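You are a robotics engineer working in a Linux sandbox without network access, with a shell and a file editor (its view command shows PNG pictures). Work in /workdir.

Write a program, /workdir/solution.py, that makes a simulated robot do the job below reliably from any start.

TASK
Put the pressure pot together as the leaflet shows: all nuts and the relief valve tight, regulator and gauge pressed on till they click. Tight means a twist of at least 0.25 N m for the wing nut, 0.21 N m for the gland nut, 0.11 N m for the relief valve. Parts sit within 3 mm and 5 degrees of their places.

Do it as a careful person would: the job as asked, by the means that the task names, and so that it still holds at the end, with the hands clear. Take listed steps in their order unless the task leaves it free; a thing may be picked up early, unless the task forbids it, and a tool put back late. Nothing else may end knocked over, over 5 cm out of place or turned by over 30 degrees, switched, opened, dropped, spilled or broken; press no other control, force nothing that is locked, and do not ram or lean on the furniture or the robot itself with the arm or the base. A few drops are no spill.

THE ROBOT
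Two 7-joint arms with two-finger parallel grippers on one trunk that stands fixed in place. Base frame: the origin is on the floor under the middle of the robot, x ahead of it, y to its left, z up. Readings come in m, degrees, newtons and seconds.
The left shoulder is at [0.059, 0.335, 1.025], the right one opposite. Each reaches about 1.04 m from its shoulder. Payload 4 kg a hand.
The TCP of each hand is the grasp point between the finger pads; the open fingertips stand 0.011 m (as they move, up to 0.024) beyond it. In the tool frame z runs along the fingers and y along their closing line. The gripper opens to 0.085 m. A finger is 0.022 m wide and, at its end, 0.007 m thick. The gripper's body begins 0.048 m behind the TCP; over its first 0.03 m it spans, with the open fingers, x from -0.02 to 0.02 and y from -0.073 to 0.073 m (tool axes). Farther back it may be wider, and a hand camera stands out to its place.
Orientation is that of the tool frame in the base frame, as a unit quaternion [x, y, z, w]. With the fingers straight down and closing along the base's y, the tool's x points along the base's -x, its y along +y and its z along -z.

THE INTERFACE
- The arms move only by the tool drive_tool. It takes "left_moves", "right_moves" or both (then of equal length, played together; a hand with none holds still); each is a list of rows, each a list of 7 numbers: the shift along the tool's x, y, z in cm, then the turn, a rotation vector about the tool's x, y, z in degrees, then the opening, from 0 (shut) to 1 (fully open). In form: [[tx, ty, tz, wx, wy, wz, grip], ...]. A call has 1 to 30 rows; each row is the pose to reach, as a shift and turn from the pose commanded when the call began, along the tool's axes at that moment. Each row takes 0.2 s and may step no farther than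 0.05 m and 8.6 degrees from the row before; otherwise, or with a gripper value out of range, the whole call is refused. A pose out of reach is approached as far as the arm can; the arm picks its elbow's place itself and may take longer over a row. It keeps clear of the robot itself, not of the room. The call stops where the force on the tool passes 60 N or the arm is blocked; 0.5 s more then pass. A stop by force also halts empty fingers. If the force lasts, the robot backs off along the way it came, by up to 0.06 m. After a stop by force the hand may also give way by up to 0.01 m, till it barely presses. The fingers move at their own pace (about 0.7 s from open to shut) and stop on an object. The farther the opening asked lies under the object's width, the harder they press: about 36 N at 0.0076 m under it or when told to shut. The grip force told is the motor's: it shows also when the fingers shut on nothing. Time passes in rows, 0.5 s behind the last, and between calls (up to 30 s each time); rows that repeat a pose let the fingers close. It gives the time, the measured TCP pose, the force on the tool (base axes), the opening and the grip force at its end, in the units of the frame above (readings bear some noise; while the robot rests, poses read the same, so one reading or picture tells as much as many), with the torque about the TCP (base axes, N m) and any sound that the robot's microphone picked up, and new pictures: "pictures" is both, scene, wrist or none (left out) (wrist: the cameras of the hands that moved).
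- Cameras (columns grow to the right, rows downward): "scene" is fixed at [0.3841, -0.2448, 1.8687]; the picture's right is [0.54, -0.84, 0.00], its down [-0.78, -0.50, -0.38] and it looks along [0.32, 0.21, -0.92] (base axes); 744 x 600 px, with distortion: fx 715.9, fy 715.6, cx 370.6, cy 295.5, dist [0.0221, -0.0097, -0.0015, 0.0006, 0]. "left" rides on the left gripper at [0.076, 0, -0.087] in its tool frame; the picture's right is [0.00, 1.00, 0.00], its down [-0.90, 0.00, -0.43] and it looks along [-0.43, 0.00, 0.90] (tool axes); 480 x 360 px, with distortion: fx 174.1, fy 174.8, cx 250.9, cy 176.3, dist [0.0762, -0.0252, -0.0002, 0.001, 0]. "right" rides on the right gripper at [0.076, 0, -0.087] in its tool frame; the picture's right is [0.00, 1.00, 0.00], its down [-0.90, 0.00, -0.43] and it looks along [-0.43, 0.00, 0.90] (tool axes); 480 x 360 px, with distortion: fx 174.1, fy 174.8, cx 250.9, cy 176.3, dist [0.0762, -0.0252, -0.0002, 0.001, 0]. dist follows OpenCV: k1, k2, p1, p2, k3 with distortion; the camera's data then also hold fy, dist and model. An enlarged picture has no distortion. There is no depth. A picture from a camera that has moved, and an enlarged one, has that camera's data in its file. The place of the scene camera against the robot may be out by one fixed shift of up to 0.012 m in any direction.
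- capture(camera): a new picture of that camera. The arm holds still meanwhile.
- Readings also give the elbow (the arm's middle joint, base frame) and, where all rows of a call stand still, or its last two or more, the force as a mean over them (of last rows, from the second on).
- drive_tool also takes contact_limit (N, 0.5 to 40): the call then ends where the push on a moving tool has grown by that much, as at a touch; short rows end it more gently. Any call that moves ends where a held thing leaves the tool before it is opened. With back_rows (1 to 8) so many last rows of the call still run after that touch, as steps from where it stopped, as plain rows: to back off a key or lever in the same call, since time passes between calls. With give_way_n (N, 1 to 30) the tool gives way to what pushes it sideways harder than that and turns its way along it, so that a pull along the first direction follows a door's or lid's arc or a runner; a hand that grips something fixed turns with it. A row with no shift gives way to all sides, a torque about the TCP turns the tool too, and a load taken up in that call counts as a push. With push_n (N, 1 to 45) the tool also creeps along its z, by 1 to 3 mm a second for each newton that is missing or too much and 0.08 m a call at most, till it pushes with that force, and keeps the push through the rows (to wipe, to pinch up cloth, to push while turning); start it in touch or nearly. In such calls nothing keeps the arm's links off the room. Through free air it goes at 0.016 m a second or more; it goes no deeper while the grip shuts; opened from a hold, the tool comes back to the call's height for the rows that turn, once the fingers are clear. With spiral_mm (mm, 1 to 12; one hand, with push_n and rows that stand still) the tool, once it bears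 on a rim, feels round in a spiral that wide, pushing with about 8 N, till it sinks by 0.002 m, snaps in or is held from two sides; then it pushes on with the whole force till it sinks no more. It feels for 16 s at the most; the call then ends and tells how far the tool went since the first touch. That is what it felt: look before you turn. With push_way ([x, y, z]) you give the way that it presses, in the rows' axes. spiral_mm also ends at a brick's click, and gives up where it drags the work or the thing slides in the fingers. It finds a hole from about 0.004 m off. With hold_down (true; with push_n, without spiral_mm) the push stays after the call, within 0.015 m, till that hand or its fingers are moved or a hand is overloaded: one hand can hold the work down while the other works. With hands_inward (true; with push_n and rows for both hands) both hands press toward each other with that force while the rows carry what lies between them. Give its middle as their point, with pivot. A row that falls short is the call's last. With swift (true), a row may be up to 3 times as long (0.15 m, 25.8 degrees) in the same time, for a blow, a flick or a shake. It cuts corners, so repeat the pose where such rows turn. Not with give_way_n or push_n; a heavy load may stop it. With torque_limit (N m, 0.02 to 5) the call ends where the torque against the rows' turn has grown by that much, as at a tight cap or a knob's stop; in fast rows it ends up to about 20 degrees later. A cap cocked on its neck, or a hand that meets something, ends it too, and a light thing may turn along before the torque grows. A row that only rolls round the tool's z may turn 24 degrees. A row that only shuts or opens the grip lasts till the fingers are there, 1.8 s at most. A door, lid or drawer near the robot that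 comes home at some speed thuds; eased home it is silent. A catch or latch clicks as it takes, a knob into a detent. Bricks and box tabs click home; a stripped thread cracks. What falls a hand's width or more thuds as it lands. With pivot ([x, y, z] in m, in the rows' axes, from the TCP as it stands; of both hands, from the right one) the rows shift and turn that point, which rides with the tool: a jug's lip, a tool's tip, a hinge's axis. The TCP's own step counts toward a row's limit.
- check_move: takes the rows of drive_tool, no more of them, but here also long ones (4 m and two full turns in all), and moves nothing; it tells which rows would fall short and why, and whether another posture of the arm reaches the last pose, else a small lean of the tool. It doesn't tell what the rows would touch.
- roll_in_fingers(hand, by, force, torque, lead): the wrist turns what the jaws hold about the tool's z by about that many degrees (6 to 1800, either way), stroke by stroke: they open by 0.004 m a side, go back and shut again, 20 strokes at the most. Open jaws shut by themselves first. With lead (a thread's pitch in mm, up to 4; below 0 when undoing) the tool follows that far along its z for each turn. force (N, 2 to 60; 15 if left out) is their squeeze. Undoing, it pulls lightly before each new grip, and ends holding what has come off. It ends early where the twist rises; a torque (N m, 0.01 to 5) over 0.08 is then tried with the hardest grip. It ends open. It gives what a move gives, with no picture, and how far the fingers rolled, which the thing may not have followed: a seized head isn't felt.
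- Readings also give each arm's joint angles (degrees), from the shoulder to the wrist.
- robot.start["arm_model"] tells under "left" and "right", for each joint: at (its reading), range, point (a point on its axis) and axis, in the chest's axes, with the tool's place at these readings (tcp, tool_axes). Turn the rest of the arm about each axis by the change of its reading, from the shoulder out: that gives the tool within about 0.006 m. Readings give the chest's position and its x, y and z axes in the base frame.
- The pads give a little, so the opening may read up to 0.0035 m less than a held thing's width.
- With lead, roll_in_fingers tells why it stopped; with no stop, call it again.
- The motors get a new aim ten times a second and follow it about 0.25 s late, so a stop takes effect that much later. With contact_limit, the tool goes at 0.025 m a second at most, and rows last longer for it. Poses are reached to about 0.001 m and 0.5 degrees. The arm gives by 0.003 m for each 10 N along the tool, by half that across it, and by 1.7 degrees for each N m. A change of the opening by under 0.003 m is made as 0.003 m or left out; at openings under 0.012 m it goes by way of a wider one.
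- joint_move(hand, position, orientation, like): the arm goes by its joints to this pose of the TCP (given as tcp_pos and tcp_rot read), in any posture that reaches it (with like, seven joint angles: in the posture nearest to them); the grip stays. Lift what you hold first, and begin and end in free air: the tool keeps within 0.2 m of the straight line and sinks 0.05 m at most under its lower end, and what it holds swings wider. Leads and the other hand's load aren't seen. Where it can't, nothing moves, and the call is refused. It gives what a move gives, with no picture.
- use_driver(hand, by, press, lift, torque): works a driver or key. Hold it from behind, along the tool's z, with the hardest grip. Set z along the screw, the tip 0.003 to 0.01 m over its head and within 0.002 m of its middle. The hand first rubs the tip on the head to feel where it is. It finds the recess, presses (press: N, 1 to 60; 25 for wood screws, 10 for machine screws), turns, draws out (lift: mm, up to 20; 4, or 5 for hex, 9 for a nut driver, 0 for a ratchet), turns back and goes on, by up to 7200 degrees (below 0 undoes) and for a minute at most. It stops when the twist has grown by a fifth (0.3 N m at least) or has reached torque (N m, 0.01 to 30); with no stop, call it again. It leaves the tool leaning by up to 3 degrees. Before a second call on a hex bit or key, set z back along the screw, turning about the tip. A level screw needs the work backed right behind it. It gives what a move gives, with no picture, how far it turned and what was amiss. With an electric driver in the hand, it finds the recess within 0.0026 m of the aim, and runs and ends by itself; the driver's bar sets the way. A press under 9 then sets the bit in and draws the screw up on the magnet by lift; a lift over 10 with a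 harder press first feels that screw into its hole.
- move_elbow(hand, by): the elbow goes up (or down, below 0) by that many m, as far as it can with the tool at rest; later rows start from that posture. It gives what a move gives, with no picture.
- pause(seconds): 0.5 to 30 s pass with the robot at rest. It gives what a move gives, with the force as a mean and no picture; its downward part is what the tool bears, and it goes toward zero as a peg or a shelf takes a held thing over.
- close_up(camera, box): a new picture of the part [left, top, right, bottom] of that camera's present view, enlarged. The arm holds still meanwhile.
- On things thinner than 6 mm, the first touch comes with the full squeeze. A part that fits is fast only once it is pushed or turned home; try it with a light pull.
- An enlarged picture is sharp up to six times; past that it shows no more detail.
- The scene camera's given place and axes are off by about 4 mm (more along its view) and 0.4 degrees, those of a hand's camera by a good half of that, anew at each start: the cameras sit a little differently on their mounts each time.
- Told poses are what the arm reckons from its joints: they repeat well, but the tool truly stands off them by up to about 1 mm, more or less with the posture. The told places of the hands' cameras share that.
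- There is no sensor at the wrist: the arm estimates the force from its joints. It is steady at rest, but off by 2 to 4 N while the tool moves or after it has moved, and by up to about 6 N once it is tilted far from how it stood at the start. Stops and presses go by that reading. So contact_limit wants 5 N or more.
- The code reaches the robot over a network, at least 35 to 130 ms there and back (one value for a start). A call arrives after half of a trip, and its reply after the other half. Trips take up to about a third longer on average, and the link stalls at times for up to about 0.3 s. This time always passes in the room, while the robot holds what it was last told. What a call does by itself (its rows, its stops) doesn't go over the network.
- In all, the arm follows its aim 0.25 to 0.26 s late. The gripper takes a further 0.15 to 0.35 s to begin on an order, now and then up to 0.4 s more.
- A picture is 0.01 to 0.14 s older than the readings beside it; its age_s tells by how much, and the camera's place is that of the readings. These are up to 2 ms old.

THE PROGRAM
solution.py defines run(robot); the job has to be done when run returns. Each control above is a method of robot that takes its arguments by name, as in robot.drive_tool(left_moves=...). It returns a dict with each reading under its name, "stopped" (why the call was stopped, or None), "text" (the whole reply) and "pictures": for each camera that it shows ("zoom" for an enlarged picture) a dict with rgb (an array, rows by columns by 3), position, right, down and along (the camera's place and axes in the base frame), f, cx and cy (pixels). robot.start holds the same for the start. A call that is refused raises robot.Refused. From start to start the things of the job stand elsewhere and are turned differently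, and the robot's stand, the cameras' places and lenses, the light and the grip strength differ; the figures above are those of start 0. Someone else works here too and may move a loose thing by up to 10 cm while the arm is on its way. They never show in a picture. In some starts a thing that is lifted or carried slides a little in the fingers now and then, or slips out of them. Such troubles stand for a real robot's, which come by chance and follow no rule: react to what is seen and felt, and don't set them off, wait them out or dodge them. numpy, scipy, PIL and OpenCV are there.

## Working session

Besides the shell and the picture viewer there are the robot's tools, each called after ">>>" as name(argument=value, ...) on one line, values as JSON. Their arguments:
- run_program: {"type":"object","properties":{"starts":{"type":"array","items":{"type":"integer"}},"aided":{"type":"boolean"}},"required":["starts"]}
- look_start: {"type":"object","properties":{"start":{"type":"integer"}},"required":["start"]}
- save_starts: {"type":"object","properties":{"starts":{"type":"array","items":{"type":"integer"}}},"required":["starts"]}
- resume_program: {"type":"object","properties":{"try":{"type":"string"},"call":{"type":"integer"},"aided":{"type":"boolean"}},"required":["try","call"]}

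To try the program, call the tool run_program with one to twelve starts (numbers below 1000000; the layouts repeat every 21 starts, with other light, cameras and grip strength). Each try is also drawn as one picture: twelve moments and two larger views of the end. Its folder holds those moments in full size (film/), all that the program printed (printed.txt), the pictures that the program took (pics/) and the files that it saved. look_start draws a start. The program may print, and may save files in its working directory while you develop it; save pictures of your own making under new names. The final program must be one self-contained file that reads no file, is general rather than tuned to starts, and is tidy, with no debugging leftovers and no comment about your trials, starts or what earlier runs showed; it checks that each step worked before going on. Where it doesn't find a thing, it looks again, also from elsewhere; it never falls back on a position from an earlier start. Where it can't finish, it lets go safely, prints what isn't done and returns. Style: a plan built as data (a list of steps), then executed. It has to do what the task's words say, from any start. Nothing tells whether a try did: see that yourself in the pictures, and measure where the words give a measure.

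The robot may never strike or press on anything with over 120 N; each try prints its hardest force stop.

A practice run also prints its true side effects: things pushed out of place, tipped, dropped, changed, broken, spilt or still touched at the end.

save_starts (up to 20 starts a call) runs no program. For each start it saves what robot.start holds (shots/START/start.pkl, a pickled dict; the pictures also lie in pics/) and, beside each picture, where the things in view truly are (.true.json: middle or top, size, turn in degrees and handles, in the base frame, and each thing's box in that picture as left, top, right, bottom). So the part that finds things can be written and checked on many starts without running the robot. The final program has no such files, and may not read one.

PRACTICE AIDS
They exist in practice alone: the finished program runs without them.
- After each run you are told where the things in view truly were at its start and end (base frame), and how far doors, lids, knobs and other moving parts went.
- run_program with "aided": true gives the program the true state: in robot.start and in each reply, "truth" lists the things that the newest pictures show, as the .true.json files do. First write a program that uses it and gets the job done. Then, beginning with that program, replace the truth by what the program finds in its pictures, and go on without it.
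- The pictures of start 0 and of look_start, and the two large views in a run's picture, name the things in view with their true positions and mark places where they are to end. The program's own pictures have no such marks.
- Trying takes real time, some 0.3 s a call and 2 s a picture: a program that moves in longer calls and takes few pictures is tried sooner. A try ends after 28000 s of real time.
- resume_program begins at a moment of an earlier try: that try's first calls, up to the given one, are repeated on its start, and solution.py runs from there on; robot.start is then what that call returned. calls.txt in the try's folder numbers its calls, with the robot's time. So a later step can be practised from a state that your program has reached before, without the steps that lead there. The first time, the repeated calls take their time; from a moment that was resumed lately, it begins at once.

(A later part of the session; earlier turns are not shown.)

```bash
cd /workdir; sed -n 291,560p src/70_job.py; cat src/80_run.py; cat dev/dbg.py dev/full.py dev/b1.py dev/ed.py
```

```text
            raise Lost(self.pot)

    def slide_closed_pot(self, hand, by):
        """Takes it by the boss of its lid."""
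        pot, grip = self.pot.pose, GRIPS["lid"]
        tools = [pot.shifted(UP * LID_SEAT * MM) @ grasp_on(grip, yaw, 0) for yaw in range(0, 360, 10)]
        tool = max(tools, key=lambda tool: min(self.bench.room_for(tool, 0.038, None), spin_left(hand.side, tool) * MM))
        hand.opening = 0.038
        self.travel(hand, tool.shifted(UP * 0.06))
        self.sight_again(hand)
        if not hand.move(tool, contact_limit=10):
            raise Lost(self.pot)
        hand.set_fingers(0)
        hand.shift(by, pace=0.005)
        hand.set_fingers(0.038)

    # ------------------------------------------------------------ taking and bringing

    def approach(self, step, part, failed):
        """Brings a hand over a part and looks at it. Gives the hand, its grasp on the part and the picture."""
        grip = GRIPS[step.kind]
        for _ in range(3):
            room, side, grasp = self.bench.best_grasp(step, part, failed)
            if room < 1.5 * MM and flat(part.pose.p - self.pot.pose.p) < 0.125:
                self.draw_pot(part)
                room, side, grasp = self.bench.best_grasp(step, part, failed)
            if room < -1.5 * MM:
                break
            hand, before, shows = self.hands[side], part.pose, self.bench.viewer(part)
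            self.take_turn(hand)
            hand.opening = (grip.width + 2 * grip.room) * MM
            tool = part.pose @ grasp
            high = tool.at_height(self.bench.safe_height(tool, tool))
            rolls = [high.turned(turn(high.R[:, 2], roll)) for roll in (0, 45, -45, 90, -90, 135, -135, 180)]
            vantage = max(rolls, key=lambda tool: min(shows(tool), 0.9) * (spin_left(side, tool) > 0))
            self.travel(hand, vantage)
            view = self.sight(hand, part, 0.015)
            if flat(part.pose.p - before.p) < 0.008 and abs(wrap(part.pose.yaw - before.yaw)) < 10:
                if vantage is not rolls[0]:
                    hand.move(high)
                return hand, grasp, view
        raise Lost(part)

    def pick(self, step, part, failed):
        hand, grasp, view = self.approach(step, part, failed)
        grip, shows, views = GRIPS[step.kind], self.bench.viewer(part), [view]
        failed.append(hand.aim.R)
        hand.move((part.pose @ grasp).shifted(UP * max(0.02, part.shape.height - grip.tips * MM + 0.008)))
        if shows(hand.pose) > 0.7:
            views.append(self.sight(hand, part, 0.005, 15))
        self.settle(part, views)
        tool = part.pose @ grasp
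        hand.touch(tool)
        if hand.pose.p[2] > tool.p[2] + 2.7 * MM:
            raise Trouble(f"the fingers met something beside the {part.kind}")
        hand.set_fingers(max(grip.width - grip.squeeze, 0) * MM)
        if not max(grip.width - 3, 1) * MM < hand.gap < (grip.width + 3) * MM:
            hand.set_fingers((grip.width + 2 * grip.room) * MM)
            raise Trouble(f"the fingers didn't close on the {part.kind}")
        inside = hand.pose.inverse() @ part.pose
        inside.p[1] = grasp.inverse().p[1]
        hand.load, part.pose = Load(part, inside, hand.gap, part.pose), None
        if shows(hand.pose) > 0.7:
            self.check_load(hand)
        hand.shift(UP * 0.015, pace=0.01)
        return hand

    @staticmethod
    def settle(part, views):
        """Fixes a standing part's height from all pictures, and its place from the nearest one."""
        pose = fit(views, part.shape, part.pose, (0.02, 0.02, 0.004, 0, 0, 0.1)).pose
        level = part.levels[np.argmin(np.abs(part.levels - pose.p[2]))]
        if abs(level - pose.p[2]) < 3 * MM:
            pose = pose.at_height(level)
        part.pose = fit(views[-1:], part.shape, pose, (0.02, 0.02, 0.0002, 0, 0, 0.1)).pose

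    def line_up(self, hand, step):
        """Carries the load to just over its place. Gives its seat in the base frame."""
        load = hand.load
        rise = UP * (step.mouth - step.at[2]) * MM
        seat = self.bench.best_seat(step, hand.side, load)[1]
        tool = (self.pot.pose @ seat).shifted(rise + UP * 0.025) @ load.pose.inverse()
        aside = unit(tool.R[:, 0] * [1, 1, 0]) * -(0.06 if step.kind == "lid" else 0.025)
        self.take_turn(hand)
        self.travel(hand, tool.shifted(aside), pace=0.03)
        self.check_load(hand)
        return self.sight_seat(hand, step) @ seat

    def sight_seat(self, hand, step):
        """The pot's pose, as measured round the place of a step."""
        pot, shape = self.pot.pose, self.pot.shape
        spot = pot(np.array([*step.at[:2], min(step.mouth - 8, 130)]) * MM)
        view = self.look(hand, outline(shape, pot, 0.005) if hand.load.part.big else spot + BALL * 0.042, self.pot)
        seen = fit([view], shape, pot, (0.003, 0.003, 0.0002, 0, 0, 0.01), reach=4 * MM)
        if seen.quality < CLEAR:
            raise Lost(self.pot)
        if hand.load.part.big:
            return pot if flat(seen.pose.p - pot.p) < 1 * MM else seen.pose
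        self.pot.pose = seen.pose
        return fit([view], shape.near(step.at, 14), seen.pose, (0.001, 0.001, 0.0002, 0, 0, 0), reach=1.2 * MM).pose

    def lower(self, hand, goal, rise, short, beyond):
        """Lowers the load from `rise` over its goal to `short` over it, or by `beyond` more if it
        doesn't touch. Where it meets a rim, it tries a little aside. Gives the goal that worked."""
        load = hand.load
        for tries, offset in enumerate(np.array([(0, 0, 0), (0, 0, 0), (1, 0, 0), (-1, 0, 0), (0, 1, 0), (0, -1, 0)])):
            aim = goal.shifted(offset * 0.9 * MM)
            if tries:
                hand.shift(UP * 0.008, pace=0.01)
                self.check_load(hand)
            for height in (0.012, 0.002):
                if not hand.move(aim.shifted(UP * (rise + height)) @ load.pose.inverse(), pace=0.02):
                    raise Trouble("the hand was stopped on its way")
            hand.touch(aim.shifted(UP * (short - beyond)) @ load.pose.inverse())
            if (hand.pose @ load.pose).p[2] - goal.p[2] < short + 1.7 * MM:
                return aim
        raise Trouble(f"the {load.part.kind} doesn't go on")

    def feed(self, hand, step, beyond=3 * MM):
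        return self.lower(hand, self.line_up(hand, step), (step.mouth - step.at[2]) * MM, step.short * MM, beyond)

    def let_go(self, hand, step, goal):
        part, hand.load = hand.load.part, None
        hand.set_fingers((step.thread.swing if step.thread else GRIPS[step.kind].width + 7) * MM)
        part.seat = self.pot.pose.inverse() @ goal

    def inspect(self, hand, step, part):
        """Makes sure that a part is on its place. Gives how far it stands above its seat."""
        goal = self.bench.place_of(part)
        hand.move(hand.aim.at_height(max(hand.aim.p[2] + 0.04, goal.p[2] + part.shape.height + (0.09 if part.big else 0.035))))
        view = self.look(hand, outline(part.shape, goal, 0.015), part)
        if step.thread or step.keyed and not part.big:
            self.travel(hand, Pose(self.pot.pose.p + UP * 0.22 - hand.aim.R[:, 0] * 0.02, hand.aim.R))
            self.sight(hand, self.pot, 0.025, 30)
            goal = self.pot.pose @ Pose(np.array(step.at) * MM, part.seat.R)
        if step.thread:
            goal = Pose.upright(goal.p, find_yaw(view, part.shape, goal.p))
        play = 0.001 if part.big else 0.0002
        seen = max((fit([view], part.shape, goal.shifted(UP * rise * MM), (play, play, 0.003, 0.02, 0.02, 0.1))
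                    for rise in (0, 2.5, 5, 8)), key=lambda seen: seen.quality)
        if seen.quality < CLEAR or flat(seen.pose.p - goal.p) > 2.2 * MM or seen.pose.tilt > 4:
            part.pose, part.seat = seen.pose, None
            raise Lost(part)
        part.seat = self.pot.pose.inverse() @ Pose.upright(goal.p, seen.pose.yaw)
        return seen.pose.p[2] - goal.p[2]

    # ------------------------------------------------------------ the ways to fit a part

    def lay_on(self, hand, step, beyond):
        part = hand.load.part
        self.let_go(hand, step, self.feed(hand, step, beyond))
        height = self.inspect(hand, step, part)
        if height > 4 * MM:
            part.pose, part.seat = self.bench.place_of(part).shifted(UP * height), None
            raise Trouble(f"the {part.kind} doesn't lie flat")

    def drop_in(self, hand, step):
        self.lay_on(hand, step, 0)

    def set_down(self, hand, step):
        self.lay_on(hand, step, 3 * MM)

    @staticmethod
    def is_tight(hand, thread, stopped):
        """Tries a part that may have come to its seat."""
        if not thread.winged:
            return stopped and not any(hand.twist(8, pace=2, torque_limit=TWIST) for _ in range(2))
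        for _ in range(11 if stopped else 1):
            if hand.gap > hand.load.gap + 0.5 * MM:
                hand.twist(2)
                return True
            hand.load.gap = min(hand.load.gap, hand.gap)
            if stopped:
                hand.twist(4)
        return False

    def tighten(self, hand, thread, first, height):
        """Turns the load down by `height` and on till it is tight, in strokes from the heading `first`."""
        pitch = thread.pitch * MM
        left = 360 * (height / pitch + (2 if thread.winged else 1.1))
        done = (first - hand.aim.yaw + 20) % 360 - 20
        while left > 1:
            if done > thread.stroke - 3:
                hand.set_fingers(thread.swing * MM)
                hand.twist(-thread.stroke)
                hand.set_fingers(0)
                done -= thread.stroke
                if abs(hand.gap - hand.load.gap) > 3 * MM:
                    return False
                if self.is_tight(hand, thread, False):
                    return True
            before = hand.aim.yaw
            stopped = not hand.twist(min(thread.stroke - done, left), pitch, torque_limit=TWIST)
            if self.is_tight(hand, thread, stopped):
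                return True
            gone = (before - hand.aim.yaw + 20) % 360 - 20
            done, left = done + gone, left - max(gone, 5)
        return not thread.winged

    def screw_on(self, hand, step):
        load, goal = hand.load, self.feed(hand, step)
        first, height = hand.aim.yaw, step.short * MM
        for attempt in range(3):
            tight = self.tighten(hand, step.thread, first, height)
            grasp = hand.aim
            self.let_go(hand, step, Pose(goal.p, (grasp @ load.pose).R))
            height = self.inspect(hand, step, load.part)
            if tight and height < 2 * MM:
                return
            if attempt < 2:
                goal = self.bench.place_of(load.part)
                self.travel(hand, grasp.shifted(UP * 0.03))
                hand.touch(grasp)
                hand.set_fingers(0)
                hand.load = load
        raise Trouble(f"the {step.kind} doesn't come tight")

    def push(self, hand, give):
        """Pushes straight down, harder and harder, till a click or till the tool has sunk by `give`."""
        start = hand.aim
        for depth in np.arange(0.008, 0.045, 0.006):
            going = hand.drive([start.shifted(-UP * depth)], held=True, contact_limit=40)
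            clicked, sunk = hand.heard_click, start.p[2] - hand.pose.p[2]
            if clicked or not going or sunk > give:
                break
        hand.drive([start.shifted(-UP * sunk)], held=True)
        return clicked

    def press_on(self, hand, step):
        part, goal = hand.load.part, self.feed(hand, step)
        clicked = self.push(hand, 0.006)
        self.let_go(hand, step, goal)
        for _ in range(3):
            if self.inspect(hand, step, part) < 2 * MM and clicked:
                return
            gap = 2 * part.shape.solids[np.argmax(part.shape.solids[:, 4]), 2] - 0.008
            top = self.bench.place_of(part).p + UP * (part.shape.height + tip_length(gap))
            hand.opening, tool = gap, Pose(top, tool_axes(swing_and_twist(hand.aim.R)[1]))
            self.travel(hand, tool.shifted(UP * 0.015))
            hand.touch(tool.shifted(-UP * 0.002))
            clicked = self.push(hand, 0.006) or clicked
        raise Trouble(f"the {step.kind} doesn't click")

    def do(self, step):
        part = min((part for part in self.bench.parts if part.kind == step.kind and not part.seat),
                   key=lambda part: flat(part.pose.p - self.pot.pose.p))
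        failed = []

        def attempt():
            if part.seat:
                raise Trouble(f"the {step.kind} is on its place, but not fast")
            hand = next((hand for hand in self.hands.values() if hand.load), None) or self.pick(step, part, failed)
            getattr(self, step.way)(hand, step)
        self.persist(attempt)
        if step.kind == "lid":
            self.pot.kind = "closed pot"
            self.calibrate_all()


def run(robot):
    job, undone = Job(robot), list(PLAN)
    try:
        job.prepare()
        while undone:
            job.do(undone[0])
            undone.pop(0)
    except Trouble as trouble:
        print(f"giving up: {trouble}")
    job.clear_hands()
    print("not done: " + ", ".join(step.kind for step in undone) if undone else "the pressure pot is put together")

# ---- development logging
import pickle, time, builtins, traceback
np.set_printoptions(suppress=True, precision=4, linewidth=220)
LOG = open('log.txt', 'w')
def log(*a): builtins.print(*a, file=LOG, flush=True)
def print(*a): log('!!', *a); builtins.print(*a)
def ps(p): return '(%.1f %.1f %.1f) yaw %.1f tilt %.1f' % (*(p.p*1000), p.yaw, p.tilt)
SPY = [None]
class Spy:
    def __init__(s, robot):
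        s.r = robot; s.start = robot.start; s.Refused = robot.Refused; s.n = 0; s.truth = {}; s.note(robot.start); SPY[0] = s; s.fresh = {}
        if 'left' not in (robot.start.get('pictures') or {}) or 'right' not in robot.start['pictures']:
            s.start = dict(s.pause(seconds=0.5)); s.start['pictures'] = {c: s.capture(camera=c)['pictures'][c] for c in ('left', 'right', 'scene')}
    def note(s, r):
        seen = {}
        for t in r.get('truth', []) or []: seen.setdefault(t['name'], []).append(t)
        if r.get('pictures'): s.fresh = seen
        s.truth.update(seen)
    def __getattr__(s, name):
        def f(**k):
            r = getattr(s.r, name)(**k); s.n += 1; s.note(r); s.last = list(r['pictures'].values())[0] if r.get('pictures') else None
            h = k.get('hand') or ('left' if 'left_moves' in k else 'right' if 'right_moves' in k else None)
            if h:
                R = Rotation.from_quat(r[h+'_tcp_rot']).as_matrix(); sw, yw = swing_and_twist(R)
                opts = ' '.join('%s=%.3g' % (a[:3], b) for a, b in k.items() if not a.endswith('_moves') and a != 'hand' and b)
                extra = ' | '.join(l for l in r['text'].split('\n') if not l.startswith(('t:', 'left_', 'right_', 'chest', 'right joints allow', 'left joints allow')))
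                extra = re.sub(r'stopped in row (\d+) \(\w+ hand\): the (force|torque) (on the tool changed|grew).*?(\||$)', r'STOP-\2 row \1 ', extra)
                log('  #%d t%.0f %s %s %s' % (s.n, r['t'], h[0], name if name != 'drive_tool' else 'n%d' % len(k[h+'_moves']), opts), '(%.1f %.1f %.1f)' % tuple(np.array(r[h+'_tcp_pos'])*1000), 'yaw%.1f ln%.1f' % (yw, np.degrees(np.linalg.norm(sw))),
                    'F %.0f %.0f %.0f' % tuple(r[h+'_contact_force']), 'Mz %.2f' % r[h+'_moment'][2], 'gap%.1f/%.0f' % (r[h+'_finger_gap']*1000, r[h+'_grasp_force']), 'q%.0f,%.0f' % tuple(np.array(r[h+'_joint angles'])[[3,6]]), extra)
            return r
        return f
TN={'pot':'pressure pot','closed pot':'pressure pot','liner':'pot liner','gasket':'lid gasket','lid':'pot lid','tube':'pick-up tube','washer':'clamp washer','wing nut':'wing nut','gland nut':'gland nut','valve':'relief valve','regulator':'air regulator','gauge':'air gauge'}
def tpose(name, t):
    p=np.array(t['centre']); p[2]=t['foot_top_z'][0]; yaw=t['yaw']+90
    if name=='regulator': p-=toward(yaw+90)*0.0065
    return Pose.upright(p,yaw)
def versus(name, pose):
    ts = SPY[0].fresh.get(TN.get(name), [])
    if not ts: return ''
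    t = min(ts, key=lambda t: flat(np.array(t['centre']) - pose.p)); q = tpose(name, t)
    return 'TRUE%+.1f%+.1f%+.1f y%+.0f t%.0f' % (*((q.p - pose.p) * 1000), wrap(q.yaw - pose.yaw, SHAPES[name].period) * (SHAPES[name].marks is not None), t['tilt'])
_fit = fit; NFIT = [0]; QUIET = [0]
def fit(views, shape, pose, *a, **k):
    r = _fit(views, shape, pose, *a, **k)
    if QUIET[0]: return r
    name = [n for n, s in SHAPES.items() if s is shape]; name = name[0] if name else '?'
    import sys; who = sys._getframe(1).f_code.co_name
    if who == '<genexpr>': TRIES.append((views, shape, pose, r)); return r
    NFIT[0] += 1; show(views, shape, pose, r, who, name); return r
TRIES = []
def flush(who):
    if TRIES:
        views, shape, pose, r = max(TRIES, key=lambda t: t[3].quality); pose = TRIES[0][2]
        log('  tries', ' '.join('%.2f' % t[3].quality for t in TRIES)); NFIT[0] += 1; TRIES.clear()
        show(views, shape, pose, r, who, [n for n, s in SHAPES.items() if s is shape][0])
def show(views, shape, pose, r, who, name):
    log('  fit%d %s %s' % (NFIT[0], who, name), ps(r.pose), 'q%.2f' % r.quality, 'd%+.1f%+.1f%+.1f' % tuple((r.pose.p - pose.p) * 1000), versus(name, r.pose))
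    for i, view in enumerate(views[-1:]):
        im = np.ascontiguousarray(view.rgb[..., ::-1]); e = seen_edges(view, shape, r.pose)
        for u in view.project(r.pose(e[:, :3])): cv2.circle(im, tuple(int(round(c * 16)) for c in np.clip(u, -999, 9999)), 8, (255, 0, 255), -1, cv2.LINE_AA, 4)
        cv2.putText(im, '%d %s %s q%.2f' % (NFIT[0], who, name, r.quality), (4, 16), 0, 0.5, (0, 255, 255), 1)
        cv2.imwrite('fit%03d_%d.jpg' % (NFIT[0], i), im, [cv2.IMWRITE_JPEG_QUALITY, 88])
_scan = scan
def scan(*a, **k):
    r = _scan(*a, **k)
    if not QUIET[0]: log('  scan %.2f' % r[0][0])
    return r
_cand = Crew.candidates
def candidates(*a):
    QUIET[0] = 1
    try: return _cand(*a)
    finally: QUIET[0] = 0
Crew.candidates = candidates
_assign = Crew.assign
def assign(self, found, parts):
    r = _assign(self, found, parts); SPY[0].fresh = SPY[0].truth
    for kind in {p.kind: 0 for p in parts}:
        mine = [p.pose for p in parts if p.kind == kind and p not in r]
        c = sorted([f for f in found if f[1] == kind], key=lambda f: -f[0])
        log('  assign', kind, *['%.2f %s' % ([f[0] for f in c if f[2] is p][0], versus(kind, p) or ps(p)) for p in mine], '| next', ['%.2f (%.0f %.0f)' % (f[0], *(f[2].p[:2]*1000)) for f in c if all(flat(f[2].p - p.p) > 0.012 for p in mine)][:1])
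    return r
Crew.assign = assign
def traced(cls, name):
    f = getattr(cls, name)
    def g(self, *a, **k):
        if name != 'check_load': log('>', name, *[getattr(x, 'kind', None) or getattr(x, 'side', '') for x in a])
        try: return f(self, *a, **k)
        finally: flush(name)
    setattr(cls, name, g)
for n in 'check_load search calibrate draw_pot pick line_up inspect recover screw_on press_on put_back'.split():
    if hasattr(Job, n): traced(Job, n)
_look = Hand.look; LOOKS = open('looks.pkl', 'wb')
def look(self, points, others, past_load=True):
    v = _look(self, points, others, past_load); spy = SPY[0]
    import sys; f = sys._getframe(1); who = []
    while f and len(who) < 6: who.append(f.f_code.co_name); f = f.f_back
    pickle.dump(dict(n=spy.n, side=self.side, tool=(self.pose.p, self.pose.R), told=(v.told.p, v.told.R), mount=self.mount, gap=self.gap, who=who, truth=spy.fresh,
                     load=self.load and (self.load.part.kind, self.load.pose.p, self.load.pose.R), pic={k: x for k, x in spy.last.items() if k != 'rgb'},
                     jpg=cv2.imencode('.jpg', v.rgb[..., ::-1], [cv2.IMWRITE_JPEG_QUALITY, 97])[1].tobytes()), LOOKS); LOOKS.flush()
    return v
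Hand.look = look

def run(robot):
    robot=Spy(robot); job=Job(robot); first=0
    try:
        if 'STATE' in globals(): first=load_state(job)['next']
        else: job.prepare(); save_state(job,0,next=0)
        for i,step in list(enumerate(PLAN))[first:globals().get('LAST',99)]:
            if i in globals().get('SKIP',()): continue
            job.do(step); save_state(job,i+1,next=i+1)
        log('ALL DONE')
    except Exception:
        log('FAILED',traceback.format_exc()); builtins.print('FAILED')
    job.clear_hands()
"""dev build: src + dbg + x1 + extras; optional state from RUN:KEY"""
import sys,glob,base64,py_compile
parts=[open(f).read() for f in sorted(glob.glob('/workdir/src/*.py'))+['/workdir/dev/dbg.py','/workdir/dev/x1.py']]
for a in sys.argv[1:]:
    if ':' in a:
        run,key=a.split(':'); f=glob.glob('/workdir/runs/%03d_*%s/state_%s.pkl'%(int(run.split('_')[0]),'start'+run.split('_')[1] if '_' in run else '',key))[0]
        parts.append('STATE=%r\n'%open(f,'rb').read())
    else: parts.append(open(a).read())
open('/workdir/solution.py','w').write('\n'.join(parts)); py_compile.compile('/workdir/solution.py',doraise=True)
def sub(path, old, new, count=1):
    s=open(path).read()
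    assert s.count(old)>=1, (path, old[:60])
    open(path,'w').write(s.replace(old,new,count))
def span(path, first, after, new):
    s=open(path).read(); a=s.index(first); b=s.index(after,a) if after else len(s)
    open(path,'w').write(s[:a]+new+s[b:])
S='src/20_shapes.py'; V='src/30_vision.py'; H='src/40_hand.py'; P='src/50_plan.py'; B='src/60_bench.py'; J='src/70_job.py'
```

```bash
cd /workdir; cat dev/x1.py dev/t_a.py dev/lg.sh dev/lib.py dev/fits.py dev/tw.py; ls runs | tail -20; cat runs/028*start100/log.txt | grep -n "===" ; du -sh runs; df -h . | tail -1
```

```text
def tp(p): return None if p is None else (p.p.tolist(),p.R.tolist())
def fp(t): return None if t is None else Pose(*t)
def save_state(job,key,**extra):
    b=job.bench
    st=dict(pot=(b.pot.kind,tp(b.pot.pose)),parts=[(p.kind,tp(p.pose),tp(p.seat)) for p in b.parts],stands=b.stands.tolist(),
            hands=[((h.mount.tolist(),tp(h.camera)),h.opening,tp(h.aim),h.landings,h.load and (b.parts.index(h.load.part),tp(h.load.pose),h.load.gap,tp(h.load.origin),h.load.quality)) for h in job.hands.values()],extra=extra)
    pickle.dump(st,open('state_%s.pkl'%key,'wb'),2); log('=== state',key,'after call',SPY[0].n)
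def load_state(job):
    st=pickle.loads(STATE); b=job.bench; b.pot.kind=st['pot'][0]; b.pot.pose=fp(st['pot'][1]); b.parts=[Part(k,fp(a),fp(c)) for k,a,c in st['parts']]; b.stands=np.array(st['stands'])
    for h,(m,o,a,l,ld) in zip(job.hands.values(),st['hands']): h.mount,h.camera,h.opening,h.aim,h.landings,h.load=*((np.array(m[0]),fp(m[1])) if len(m)==2 else (np.array(m),CAMERA)),o,fp(a),l,ld and Load(b.parts[ld[0]],fp(ld[1]),ld[2],fp(ld[3]),ld[4])
    return st['extra']
def tlog(*names):
    for n in names: log('   TRUE',n,[(t['centre'],t['yaw'],t['tilt'],t['foot_top_z']) for t in SPY[0].truth.get(TN[n],[])])

def run(robot):
    robot=Spy(robot); job=Job(robot)
    try:
        first=load_state(job)['next']
        for i,step in list(enumerate(PLAN))[first:]:
            job.do(step); save_state(job,i+1,next=i+1)
        for hand in job.hands.values(): job.park(hand)
        log('ALL DONE')
    except Exception:
        log('FAILED',traceback.format_exc()); builtins.print('FAILED')
#!/bin/bash
# dev/lg.sh RUN[_startN] [grep pattern] [width]
r=${1%%_*}; s=""; [[ $1 == *_* ]] && s=_start${1##*_}
for f in /workdir/runs/$(printf %03d $((10#$r)))${s:-_*}/log.txt; do [ -z "$s" ] && echo "-- $(basename $(dirname $f))"; sed -e 's/  */ /g' $f | grep -E "${2:-.}" | cut -c1-${3:-200}; done
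import glob,json,pickle,sys,time
from scipy.optimize import least_squares
for _f in sorted(glob.glob('/workdir/src/*.py')): exec(compile(open(_f).read(),_f,'exec'))
np.set_printoptions(suppress=True, precision=4, linewidth=200)
def loadpic(path):
    p=json.load(open(path+'.json')); p['rgb']=cv2.imread(path+'.png')[...,::-1].copy(); return p
def overlay(view,shape,pose,text='',k=1,im=None,marks=True):
    if im is None: im=cv2.resize(np.ascontiguousarray(view.rgb[...,::-1]),None,fx=k,fy=k,interpolation=cv2.INTER_CUBIC)
    e=seen_edges(view,shape,pose)
    for u in view.project(pose(e[:,:3])): cv2.circle(im,tuple(int(round(((c+0.5)*k-0.5)*16)) for c in u),12,(255,0,255),-1,cv2.LINE_AA,4)
    cv2.putText(im,text,(4,16),0,0.5,(0,255,255),1)
    return im
def sheet(ims,cols,W=480,path='/tmp/a.png'):
    ims=[cv2.resize(i,(W,W*3//4),interpolation=cv2.INTER_AREA) for i in ims]
    while len(ims)%cols: ims.append(np.zeros_like(ims[0]))
    cv2.imwrite(path,np.vstack([np.hstack(ims[i:i+cols]) for i in range(0,len(ims),cols)]))
def ps(p): return '(%.1f %.1f %.1f) yaw %.1f tilt %.1f'%(*(p.p*1000),p.yaw,p.tilt)
def ring_stats(view,shape,pose,reach=1.5*MM,marks=False):
    e=seen_edges(view,shape,pose)
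    miss,sl,clear,pix=edge_misses(view,e,pose,reach,pose.R)
    P=pose(e[:,:3]); uv=view.project(P); _,n,_,_=steps_across(view,e,pose,2)
    per=np.sum((view.project(pose(e[:,:3]+1e-4*e[:,6:9]))-uv)*n,1)/0.1
    key=np.round(np.column_stack([e[:,2]/MM,np.hypot(e[:,0],e[:,1])/MM,e[:,11]]),1); out=[]
    for k in np.unique(key,axis=0):
        m=np.all(key==k,1)
        if m.sum()>5:
            d=(miss/per)[m]; out.append('z%.1f r%.1f s%d n%d: %+.2f±%.2f c%.2f'%(*k,m.sum(),np.median(d),1.48*np.median(abs(d-np.median(d))),clear[m].mean()))
    return ' | '.join(out)
def unwrap(view,pose,z,r0,r1,k=12,W=900,marks=(),at=(0,0)):
    a=np.linspace(0,2*np.pi,W,endpoint=False); r=np.arange(r1,r0,-1/k)
    P=np.stack([r[:,None]*np.cos(a)+at[0],r[:,None]*np.sin(a)+at[1],np.full((len(r),W),z)],-1)*MM
    uv=view.project(pose(P)).astype(np.float32); im=cv2.remap(np.ascontiguousarray(view.rgb[...,::-1]),uv[...,0],uv[...,1],cv2.INTER_CUBIC)
    for m in marks: im[int((r1-m)*k),::6]=(255,0,255)
    im[-2:]=0
    return im
def dview(d,mount=np.zeros(6)):
    back=Pose(*d['tool']).inverse(); boxes=hand_boxes(d['gap'])[:10]+np.array([-1,1])[:,None]*1.2*MM
    return View(d['pic'],Pose(*d['tool'])@CAMERA,mount,lambda p,e: behind_boxes(boxes,back(p),back(e)))
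def bundle(views,make,x0,sig,solids,iters=(3,2,1,0.6,0.4),verbose=True):
    """make(x)->(mount,pose,edges). numeric bundle"""
    x=np.array(x0,float); sig=np.array(sig,float)
    for reach in iters:
        mount,pose,E=make(x); found=[]
        for v in views:
            v.remount(mount); eye=pose.inverse()(v.eye)
            fac=np.sum(unit(eye-E[:,:3])*E[:,6:9],1); keep=(E[:,11]==ALL)|(E[:,11]*fac>0)
            P=pose(E[:,:3]); keep&=~behind(solids,E[:,:3],eye,-0.7*MM)&v.shows(P)
            if v.hidden: keep&=~v.hidden(P,v.eye)
            if keep.sum()<3: continue
            miss,sl,clear,pix=edge_misses(v,E[keep],pose,reach*MM,np.eye(3)); uv,n,_,_=steps_across(v,E[keep],pose,2)
            found.append((v,keep,uv+n*miss[:,None],n,clear,pix))
        def res(x):
            mount,pose,E=make(x); out=[]
            for v,keep,uv,n,clear,pix in found:
                v.remount(mount); out.append(np.sum((v.project(pose(E[keep,:3]))-uv)*n,1)*pix/MM*np.sqrt(clear))
            return out
        r=least_squares(lambda y:np.r_[np.concatenate(res(y))/max(0.15,0.2*reach)*0.4,(y-x0)/sig],x,x_scale=sig,loss='soft_l1',f_scale=0.5,max_nfev=8); x=r.x
    if verbose: print('per view rms',np.round([1.48*np.median(abs(o)) for o in res(x)],2))
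    return x
TN={'pot':'pressure pot','liner':'pot liner','gasket':'lid gasket','lid':'pot lid','tube':'pick-up tube','washer':'clamp washer','wing nut':'wing nut','gland nut':'gland nut','valve':'relief valve','regulator':'air regulator','gauge':'air gauge','board':'nut board','block':'fittings block'}
def layout(n):
    out={}
    for m in (n%21,n%21+21):
        for f in glob.glob('/workdir/shots/%d/pics/*.true.json'%m):
            d=json.load(open(f)); d=d if isinstance(d,list) else d['things']
            for t in d:
                k=[a for a,b in TN.items() if b==t['name']]
                if not k: continue
                p=np.array(t['centre']); p[2]=t['foot_top_z'][0]; yaw=t['yaw']+90
                if k[0]=='regulator': p-=toward(yaw+90)*0.0065
                L=out.setdefault(k[0],[])
                if all(flat(q.p-p)>0.01 for q in L): L.append(Pose.upright(p,yaw))
    return out
M5=dict(right=np.array([-1.6549,0.6687,-3.9106,1.1883,-2.985,-0.9628])*MM,left=np.array([-0.1096,0.9956,1.404,0.6074,-0.6968,-0.3212])*MM)
def refine(V,rings,solids,pose,zsig=0.7,rsig=0.7,show=True):
    """rings: list of (z,r,cue,sign,side[,at]); refine z,r with per-view shifts"""
    nR=len(rings); nV=len(V); x=np.zeros(2*nR+2+2*nV); x0=x.copy(); sig=np.r_[np.tile([zsig,rsig],nR),5,5,np.full(2*nV,0.25)]
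    ns=[int(np.clip(6*r[1],36,160)) for r in rings]
    def edges(x): return np.vstack([ring(r[0]+x[2*i],r[1]+x[2*i+1],*r[2:],n=ns[i]) for i,r in enumerate(rings)])
    idx=np.repeat(np.arange(nR),ns)
    def vp(x,j): return pose.shifted(np.r_[x[2*nR:2*nR+2]+x[2*nR+2+2*j:2*nR+4+2*j],0]*MM)
    for reach in (1.0,0.7,0.5,0.3,0.25):
        E=edges(x); found=[]
        for j,v in enumerate(V):
            p=vp(x,j); eye=p.inverse()(v.eye); fac=np.sum(unit(eye-E[:,:3])*E[:,6:9],1); keep=(E[:,11]==ALL)|(E[:,11]*fac>0)
            P=p(E[:,:3]); keep&=~behind(solids,E[:,:3],eye,-1.0*MM)&v.shows(P)
            if v.hidden: keep&=~v.hidden(P,v.eye)
            if keep.sum()<3: continue
            miss,sl,clear,pix=edge_misses(v,E[keep],p,reach*MM,np.eye(3)); uv,n,_,_=steps_across(v,E[keep],p,2)
            found.append((j,keep,uv+n*miss[:,None],n,clear,pix))
        def res(x):
            E=edges(x); return np.concatenate([np.sum((V[j].project(vp(x,j)(E[keep,:3]))-uv)*n,1)*pix/MM*np.sqrt(clear) for j,keep,uv,n,clear,pix in found])
        x=least_squares(lambda y:np.r_[res(y)/max(0.1,0.3*reach)*0.5,(y-x0)/sig],x,loss='soft_l1',f_scale=0.5,max_nfev=6).x
    r=res(x); ii=np.concatenate([idx[f[1]] for f in found]); cl=np.concatenate([f[4] for f in found])
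    for i,g in enumerate(rings):
        m=ii==i
        if m.any(): print('   ',g,'-> z%.2f r%.2f  mad %.2f clear %.2f n%d'%(g[0]+x[2*i],g[1]+x[2*i+1],1.48*np.median(abs(r[m])),cl[m].mean(),m.sum()))
    print('    pos',(pose.p*1000)[:2]+x[2*nR:2*nR+2],'shifts',np.round(x[2*nR+2:],2))
def topview(v,pose,z,half,k=8):
    g=np.arange(-half,half,1/k); X,Y=np.meshgrid(g,-g)
    uv=v.project(pose(np.stack([X,Y,0*X+z],-1)*MM)).astype(np.float32); im=cv2.remap(np.ascontiguousarray(v.rgb[...,::-1]),uv[...,0],uv[...,1],cv2.INTER_CUBIC)
    for m in np.arange(-(half//5)*5,half,5): im[int((m+half)*k),::5]=(255,0,255) if m else (0,255,255); im[::5,int((m+half)*k)]=(255,0,255) if m else (0,255,255)
    return im
import sys,glob,cv2,numpy as np,os
run=sys.argv[1]
run=sorted(glob.glob('/workdir/runs/*'))[int(run)] if run.startswith('-') else glob.glob('/workdir/runs/%03d_*%s'%(int(run.split('_')[0]),'start'+run.split('_')[1] if '_' in run else ''))[0]
f=[]
for part in sys.argv[2].split(','):
    a,b=(part.split('-')*2)[:2]
    for i in range(int(a),int(b)+1): f+=sorted(glob.glob(run+'/fit%03d_*.jpg'%i))
cols=int(sys.argv[3]) if len(sys.argv)>3 else 3; W=int(sys.argv[4]) if len(sys.argv)>4 else 480
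ims=[cv2.resize(cv2.imread(x),(W,W*3//4),interpolation=cv2.INTER_AREA) for x in f]
while len(ims)%cols: ims.append(np.zeros_like(ims[0]))
cv2.imwrite('/tmp/a.png',np.vstack([np.hstack(ims[i:i+cols]) for i in range(0,len(ims),cols)])); print(run,len(f))
import sys,re,glob
run,kind=sys.argv[1],sys.argv[2]
for f in sorted(glob.glob('/workdir/runs/%03d_*/log.txt'%int(run))):
    if len(sys.argv)>3 and not any(s in f for s in sys.argv[3:]): continue
    on=False; out=[]; prev=None; tot=0
    for l in open(f):
        if l.startswith('> screw_on'):
            on=kind in l; prev=None; tot=0
            if on: out.append('\n  ')
        elif l.startswith(('> inspect','!!')) and on: out.append('|'); prev=None
        elif l.startswith('> pick'): on=False
        m=on and re.search(r' n(\d+) (\S*) *\(\S+ \S+ (\S+)\) yaw(\S+).*Mz (\S+) gap(\S+)/(\d+)',l)
        if m:
            n,opt,z,yaw,mz,gap,g=m.groups(); yaw=float(yaw)
            if prev is not None and int(g)>5 and prev[1]>5:
                d=(prev[0]-yaw+20)%360-20
                if d>1: tot+=d; out.append('%s%+.0f%s'%('' if d>170 or 85<d<95 else '[%.0f]'%d,float(mz)*100,('S' if 'STOP' in l else '')+('' if gap==g0 else '(%s)'%gap)))
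            else: g0=gap if tot==0 else g0
            prev=(yaw,int(g))
        if on and l.startswith('> inspect'): out.append('=%.0f'%tot)
        if on and 'inspect' in l and 'fit' in l: out.append(re.search(r' d(\S+)',l).group(1)[-4:]+'/T'+(re.search(r'TRUE(\S+)',l) or 'xx')[1][-4:])
    print(f.split('/')[-2][-3:],' '.join(out)[3:520])
027_start104
027_start105
027_start106
027_start107
027_start108
027_start109
027_start110
027_start111
028_start100
028_start101
028_start102
028_start103
028_start104
028_start105
028_start106
028_start107
028_start108
028_start109
028_start110
028_start111
104:=== state 0 after call 103
136:=== state 1 after call 129
167:=== state 2 after call 154
229:=== state 3 after call 214
262:=== state 4 after call 240
295:=== state 5 after call 266
328:=== state 6 after call 292
432:=== state 7 after call 387
463:=== state 10 after call 411
529:=== state 11 after call 469
650:=== state 12 after call 581
693:=== state 13 after call 615
738:=== state 14 after call 651
1.2G	runs
/dev/vda        252G  2.7G   79G   4% /
```

View /workdir/start0/pics/000_scene.png

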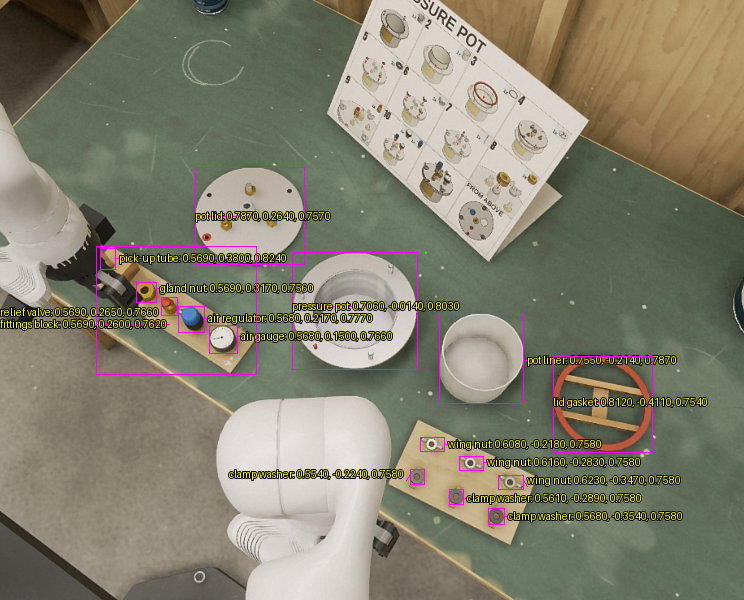

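```bash
cd /workdir; dev/lg.sh 28 "fit.* inspect (gasket|liner)" 130 | paste - - - | sed -e 's/fit[0-9]* inspect//g' | cut -c1-260; for f in runs/028*/log.txt; do grep -oE "gap[0-9.]+/[0-9]+" $f | cut -d/ -f2 | sort -n | tail -1; done | xargs; dev/lg.sh 28_100 | sed -n 693,745p | cut -c1-170
```

```text
-- 028_start100	  liner (570.9 1.2 745.7) yaw -8.4 tilt 0.2 q0.97 d-0.5+0.0+0.7 TRUE+0.1+0.8-0.7 y+0 t0	  gasket (570.9 -0.3 841.2) yaw 21.5 tilt 0.9 q0.76 d-0.2-0.4+1.0 TRUE+0.1+1.3-1.2 y+0 t0
-- 028_start101	  liner (568.8 -2.7 745.6) yaw 41.6 tilt 0.3 q0.97 d+0.3+0.5+0.6 TRUE-0.8+1.7-0.6 y+0 t0	  gasket (567.2 -3.4 840.9) yaw 41.2 tilt 1.0 q0.77 d+0.2-0.0+0.9 TRUE-0.2+1.4-0.9 y+0 t0
-- 028_start102	  liner (574.9 -17.5 745.1) yaw 67.2 tilt 0.0 q0.96 d-0.1-0.3+0.2 TRUE+0.1-0.5-0.1 y+0 t0	  gasket (574.1 -18.0 840.8) yaw -22.8 tilt 0.5 q0.78 d-0.7-0.5+0.6 TRUE+0.9+0.0-0.8 y+0 t0
-- 028_start103	  liner (575.6 -1.7 745.2) yaw 17.9 tilt 0.5 q0.95 d-0.1+0.5+0.2 TRUE+0.4+2.7-0.2 y+0 t0	  gasket (575.8 -2.2 839.5) yaw -26.9 tilt 0.4 q0.14 d-0.3-0.6-0.6 TRUE-7.8-2.8+2.5 y-0 t4
-- 028_start104	  liner (575.1 -17.2 745.5) yaw 38.0 tilt 0.5 q0.95 d-0.5+0.4+0.5 TRUE-0.1+0.2-0.5 y+0 t0	  gasket (575.5 -18.3 840.4) yaw -22.0 tilt 1.3 q0.73 d-0.1-0.6+0.4 TRUE-0.5-0.7-0.4 y+0 t0
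-- 028_start105	  liner (580.7 -2.9 745.3) yaw 79.5 tilt 0.2 q0.88 d+0.0-1.0+0.3 TRUE+0.3-0.1-0.3 y-0 t0	  gasket (580.0 -2.4 841.3) yaw 94.5 tilt 1.0 q0.65 d-0.7-0.5+1.3 TRUE-0.0-0.6-1.3 y+0 t0
-- 028_start106	  liner (574.6 -21.4 745.1) yaw 44.0 tilt 0.4 q0.96 d-0.8+0.1+0.2 TRUE-0.6+0.4-0.1 y+0 t0	  gasket (574.9 -20.7 840.2) yaw 74.2 tilt 1.2 q0.76 d-0.9-0.6+0.2 TRUE+0.1+0.7-0.2 y-0 t0
-- 028_start107	  liner (575.2 -15.9 745.2) yaw -48.9 tilt 0.1 q0.96 d+0.3+0.7+0.3 TRUE+0.8-0.1-0.2 y-0 t0	  gasket (575.2 -18.3 842.0) yaw 101.1 tilt 0.4 q0.81 d-0.1-0.6+2.0 TRUE-0.2-0.7-2.0 y-0 t1
-- 028_start108	  liner (575.8 -13.8 745.4) yaw 4.0 tilt 0.2 q0.96 d+0.5+0.3+0.5 TRUE+1.2+0.8-0.4 y-0 t0	  gasket (575.2 -14.3 841.7) yaw 18.9 tilt 0.7 q0.69 d-0.5-0.5+1.6 TRUE-0.2+0.3-1.7 y+0 t0
-- 028_start109	  liner (575.6 -12.9 745.5) yaw -39.4 tilt 0.2 q0.95 d-0.3+0.4+0.5 TRUE-0.6-0.1-0.5 y+0 t0	  gasket (575.3 -13.4 841.1) yaw 80.6 tilt 0.7 q0.67 d-0.6-0.2+1.1 TRUE+0.7+0.4-1.1 y-0 t0
-- 028_start110	  liner (576.4 -9.8 745.5) yaw 91.0 tilt 0.1 q0.94 d+0.4-0.3+0.5 TRUE+0.6-0.2-0.5 y-0 t0	  gasket (576.2 -8.7 841.6) yaw 15.7 tilt 1.3 q0.65 d+0.2+0.0+1.6 TRUE+0.8-0.3-1.6 y-0 t0
-- 028_start111	  liner (576.6 -6.3 745.1) yaw 27.1 tilt 0.6 q0.89 d-0.1-1.0+0.1 TRUE+0.4-0.7-0.1 y+0 t0	  gasket (576.2 -6.5 842.4) yaw 57.2 tilt 0.7 q0.68 d+0.1-0.2+2.4 TRUE-0.2-0.5-2.4 y-0 t0
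39 33 37 27 33 36 37 33 42 46 30 34
=== state 13 after call 615
> pick regulator regulator 
 #616 t1096 l n21 (599.1 197.3 956.1) yaw92.8 ln0.2 F -1 -1 2 Mz -0.16 gap39.6/0 q70,73 
 #617 t1097 l n1 (599.4 200.1 956.1) yaw90.2 ln0.0 F -2 -0 3 Mz -0.07 gap39.6/0 q70,75 
 #618 t1098 l n2 (599.2 200.0 910.3) yaw90.2 ln0.2 F 2 -1 4 Mz -0.12 gap39.6/0 q74,75 
 scan 0.83
 fit129 sight regulator (598.1 202.6 747.2) yaw 9.9 tilt 0.0 q0.73 d-0.0+1.3-2.4 TRUE-0.1-0.0+0.8 y-1 t0
 #621 t1101 l n5 (598.0 202.3 836.3) yaw99.7 ln0.2 F -1 0 3 Mz -0.01 gap39.6/0 q80,67 
 scan 0.78
 fit130 sight regulator (598.4 202.2 748.0) yaw 9.9 tilt 0.0 q0.78 d-0.1-0.4+0.8 TRUE-0.4+0.4-0.0 y-1 t0
 fit131 settle regulator (598.2 202.6 747.1) yaw 10.1 tilt 0.0 q0.71 d-0.2+0.4-0.9 TRUE-0.2-0.1+0.9 y-1 t0
 fit132 settle regulator (598.4 202.2 748.0) yaw 10.1 tilt 0.0 q0.78 d+0.2-0.4+0.0 TRUE-0.4+0.4-0.0 y-1 t0
 #624 t1105 l n2 con=7 (598.2 202.3 794.0) yaw100.1 ln0.2 F -1 -0 3 Mz -0.05 gap39.6/0 q82,67 
 #625 t1106 l n1 (598.0 202.4 794.0) yaw100.1 ln0.2 F -1 -0 3 Mz -0.04 gap30.0/38 q82,67 
 tries 0.84 0.85 0.84
 fit133 check_load regulator (597.9 202.1 748.0) yaw 10.1 tilt 0.1 q0.85 d-0.1-0.1-0.0 TRUE+0.1+0.5-0.0 y-1 t0
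 #628 t1109 l n2 (598.7 202.2 809.2) yaw100.1 ln0.2 F -1 0 -1 Mz -0.04 gap30.0/37 q82,67 
> press_on left regulator
> line_up left regulator
 #629 t1111 l n8 (597.8 202.2 972.2) yaw100.1 ln0.1 F -0 -0 1 Mz -0.13 gap29.6/38 q69,66 
 #630 t1113 l n7 (622.4 60.9 972.4) yaw64.5 ln0.1 F -0 1 2 Mz -0.08 gap29.6/38 q47,88 
 #631 t1114 l n2 (622.6 60.7 941.5) yaw64.5 ln0.1 F 1 -0 2 Mz -0.09 gap29.6/38 q52,87 
 tries 0.77
 fit134 check_load regulator (622.6 60.3 896.2) yaw -25.5 tilt 0.1 q0.77 d+0.0-0.0-0.0 TRUE-0.1+0.1-0.2 y-6 t0
 fit135 sight_seat closed pot (574.0 14.2 740.0) yaw -25.9 tilt 0.0 q0.90 d+0.6+0.1+0.0 TRUE-1.0+0.8-0.0 y-0 t0
 fit136 sight_seat ? (574.1 14.2 740.0) yaw -25.9 tilt 0.0 q0.90 d+0.0+0.0+0.0 
 #635 t1117 l n2 (612.6 38.6 928.5) yaw64.5 ln0.1 F -0 0 2 Mz 0.00 gap29.6/37 q53,85 
 #636 t1118 l n1 (612.8 38.5 920.0) yaw64.5 ln0.1 F -1 1 2 Mz -0.01 gap29.6/38 q54,85 
 #637 t1119 l n1 con=7 (612.6 38.1 905.8) yaw64.5 ln0.1 F -0 0 3 Mz 0.00 gap29.6/38 q55,85 STOP-force row 1 
 #638 t1120 l n1 con=40 (612.5 38.0 905.4) yaw64.4 ln0.2 F -3 1 14 Mz 0.00 gap29.6/38 q55,85 
 #639 t1121 l n1 con=40 (612.6 37.8 905.2) yaw64.4 ln0.4 F -5 2 20 Mz 0.01 gap29.6/38 q56,84 
 #640 t1122 l n1 con=40 (612.8 37.8 904.5) yaw64.5 ln0.6 F -8 4 28 Mz 0.05 gap29.6/38 q56,84 
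 #641 t1123 l n1 con=40 (612.3 37.6 898.8) yaw64.8 ln0.6 F -8 3 29 Mz 0.05 gap29.6/37 q56,84 heard: snap
 #642 t1124 l n1 (612.3 37.6 898.9) yaw64.7 ln0.3 F -0 -2 4 Mz 0.03 gap29.6/38 q56,84 
 #643 t1125 l n1 (612.7 38.6 898.6) yaw64.2 ln0.2 F 1 0 3 Mz -0.11 gap37.6/0 q56,85 
> inspect left regulator regulator
 #644 t1126 l n2 (612.3 38.2 951.0) yaw64.2 ln0.4 F -0 -0 2 Mz -0.02 gap37.6/0 q50,85 
 #647 t1128 l n1 (612.0 38.7 964.2) yaw64.2 ln0.2 F 0 -0 2 Mz -0.09 gap37.6/0 q48,85 
 #648 t1129 l n1 (582.6 32.9 964.0) yaw64.2 ln0.4 F 1 0 3 Mz -0.02 gap37.6/0 q56,83 
 #649 t1130 l n1 (582.9 32.2 959.6) yaw64.2 ln0.3 F -1 -1 4 Mz -0.02 gap37.6/0 q57,83 
 scan 0.98
 fit137 sight closed pot (574.0 14.1 740.4) yaw -25.8 tilt 0.0 q0.93 d-0.0-0.0+0.4 TRUE-1.0+0.9-0.4 y-0 t0
 fit138 sight closed pot (573.9 14.1 740.0) yaw -25.8 tilt 0.0 q0.92 d-0.1-0.0+0.0 TRUE-0.9+0.9+0.0 y-0 t0
 tries 0.63 0.62 0.62 0.61
 fit139 inspect regulator (612.2 37.9 857.5) yaw -25.8 tilt 0.6 q0.63 d+0.1+0.0-0.5 TRUE+0.2-0.4+0.5 y-7 t1
=== state 14 after call 651
ALL DONE
 #652 t1132 l n1 (582.5 32.5 963.9) yaw64.2 ln0.2 F 1 -0 1 Mz -0.02 gap37.6/0 q56,83 
 #653 t1136 l n17 (359.4 429.9 1030.8) yaw-179.5 ln0.2 F 0 0 3 Mz -0.05 gap37.6/0 q107,20 
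```

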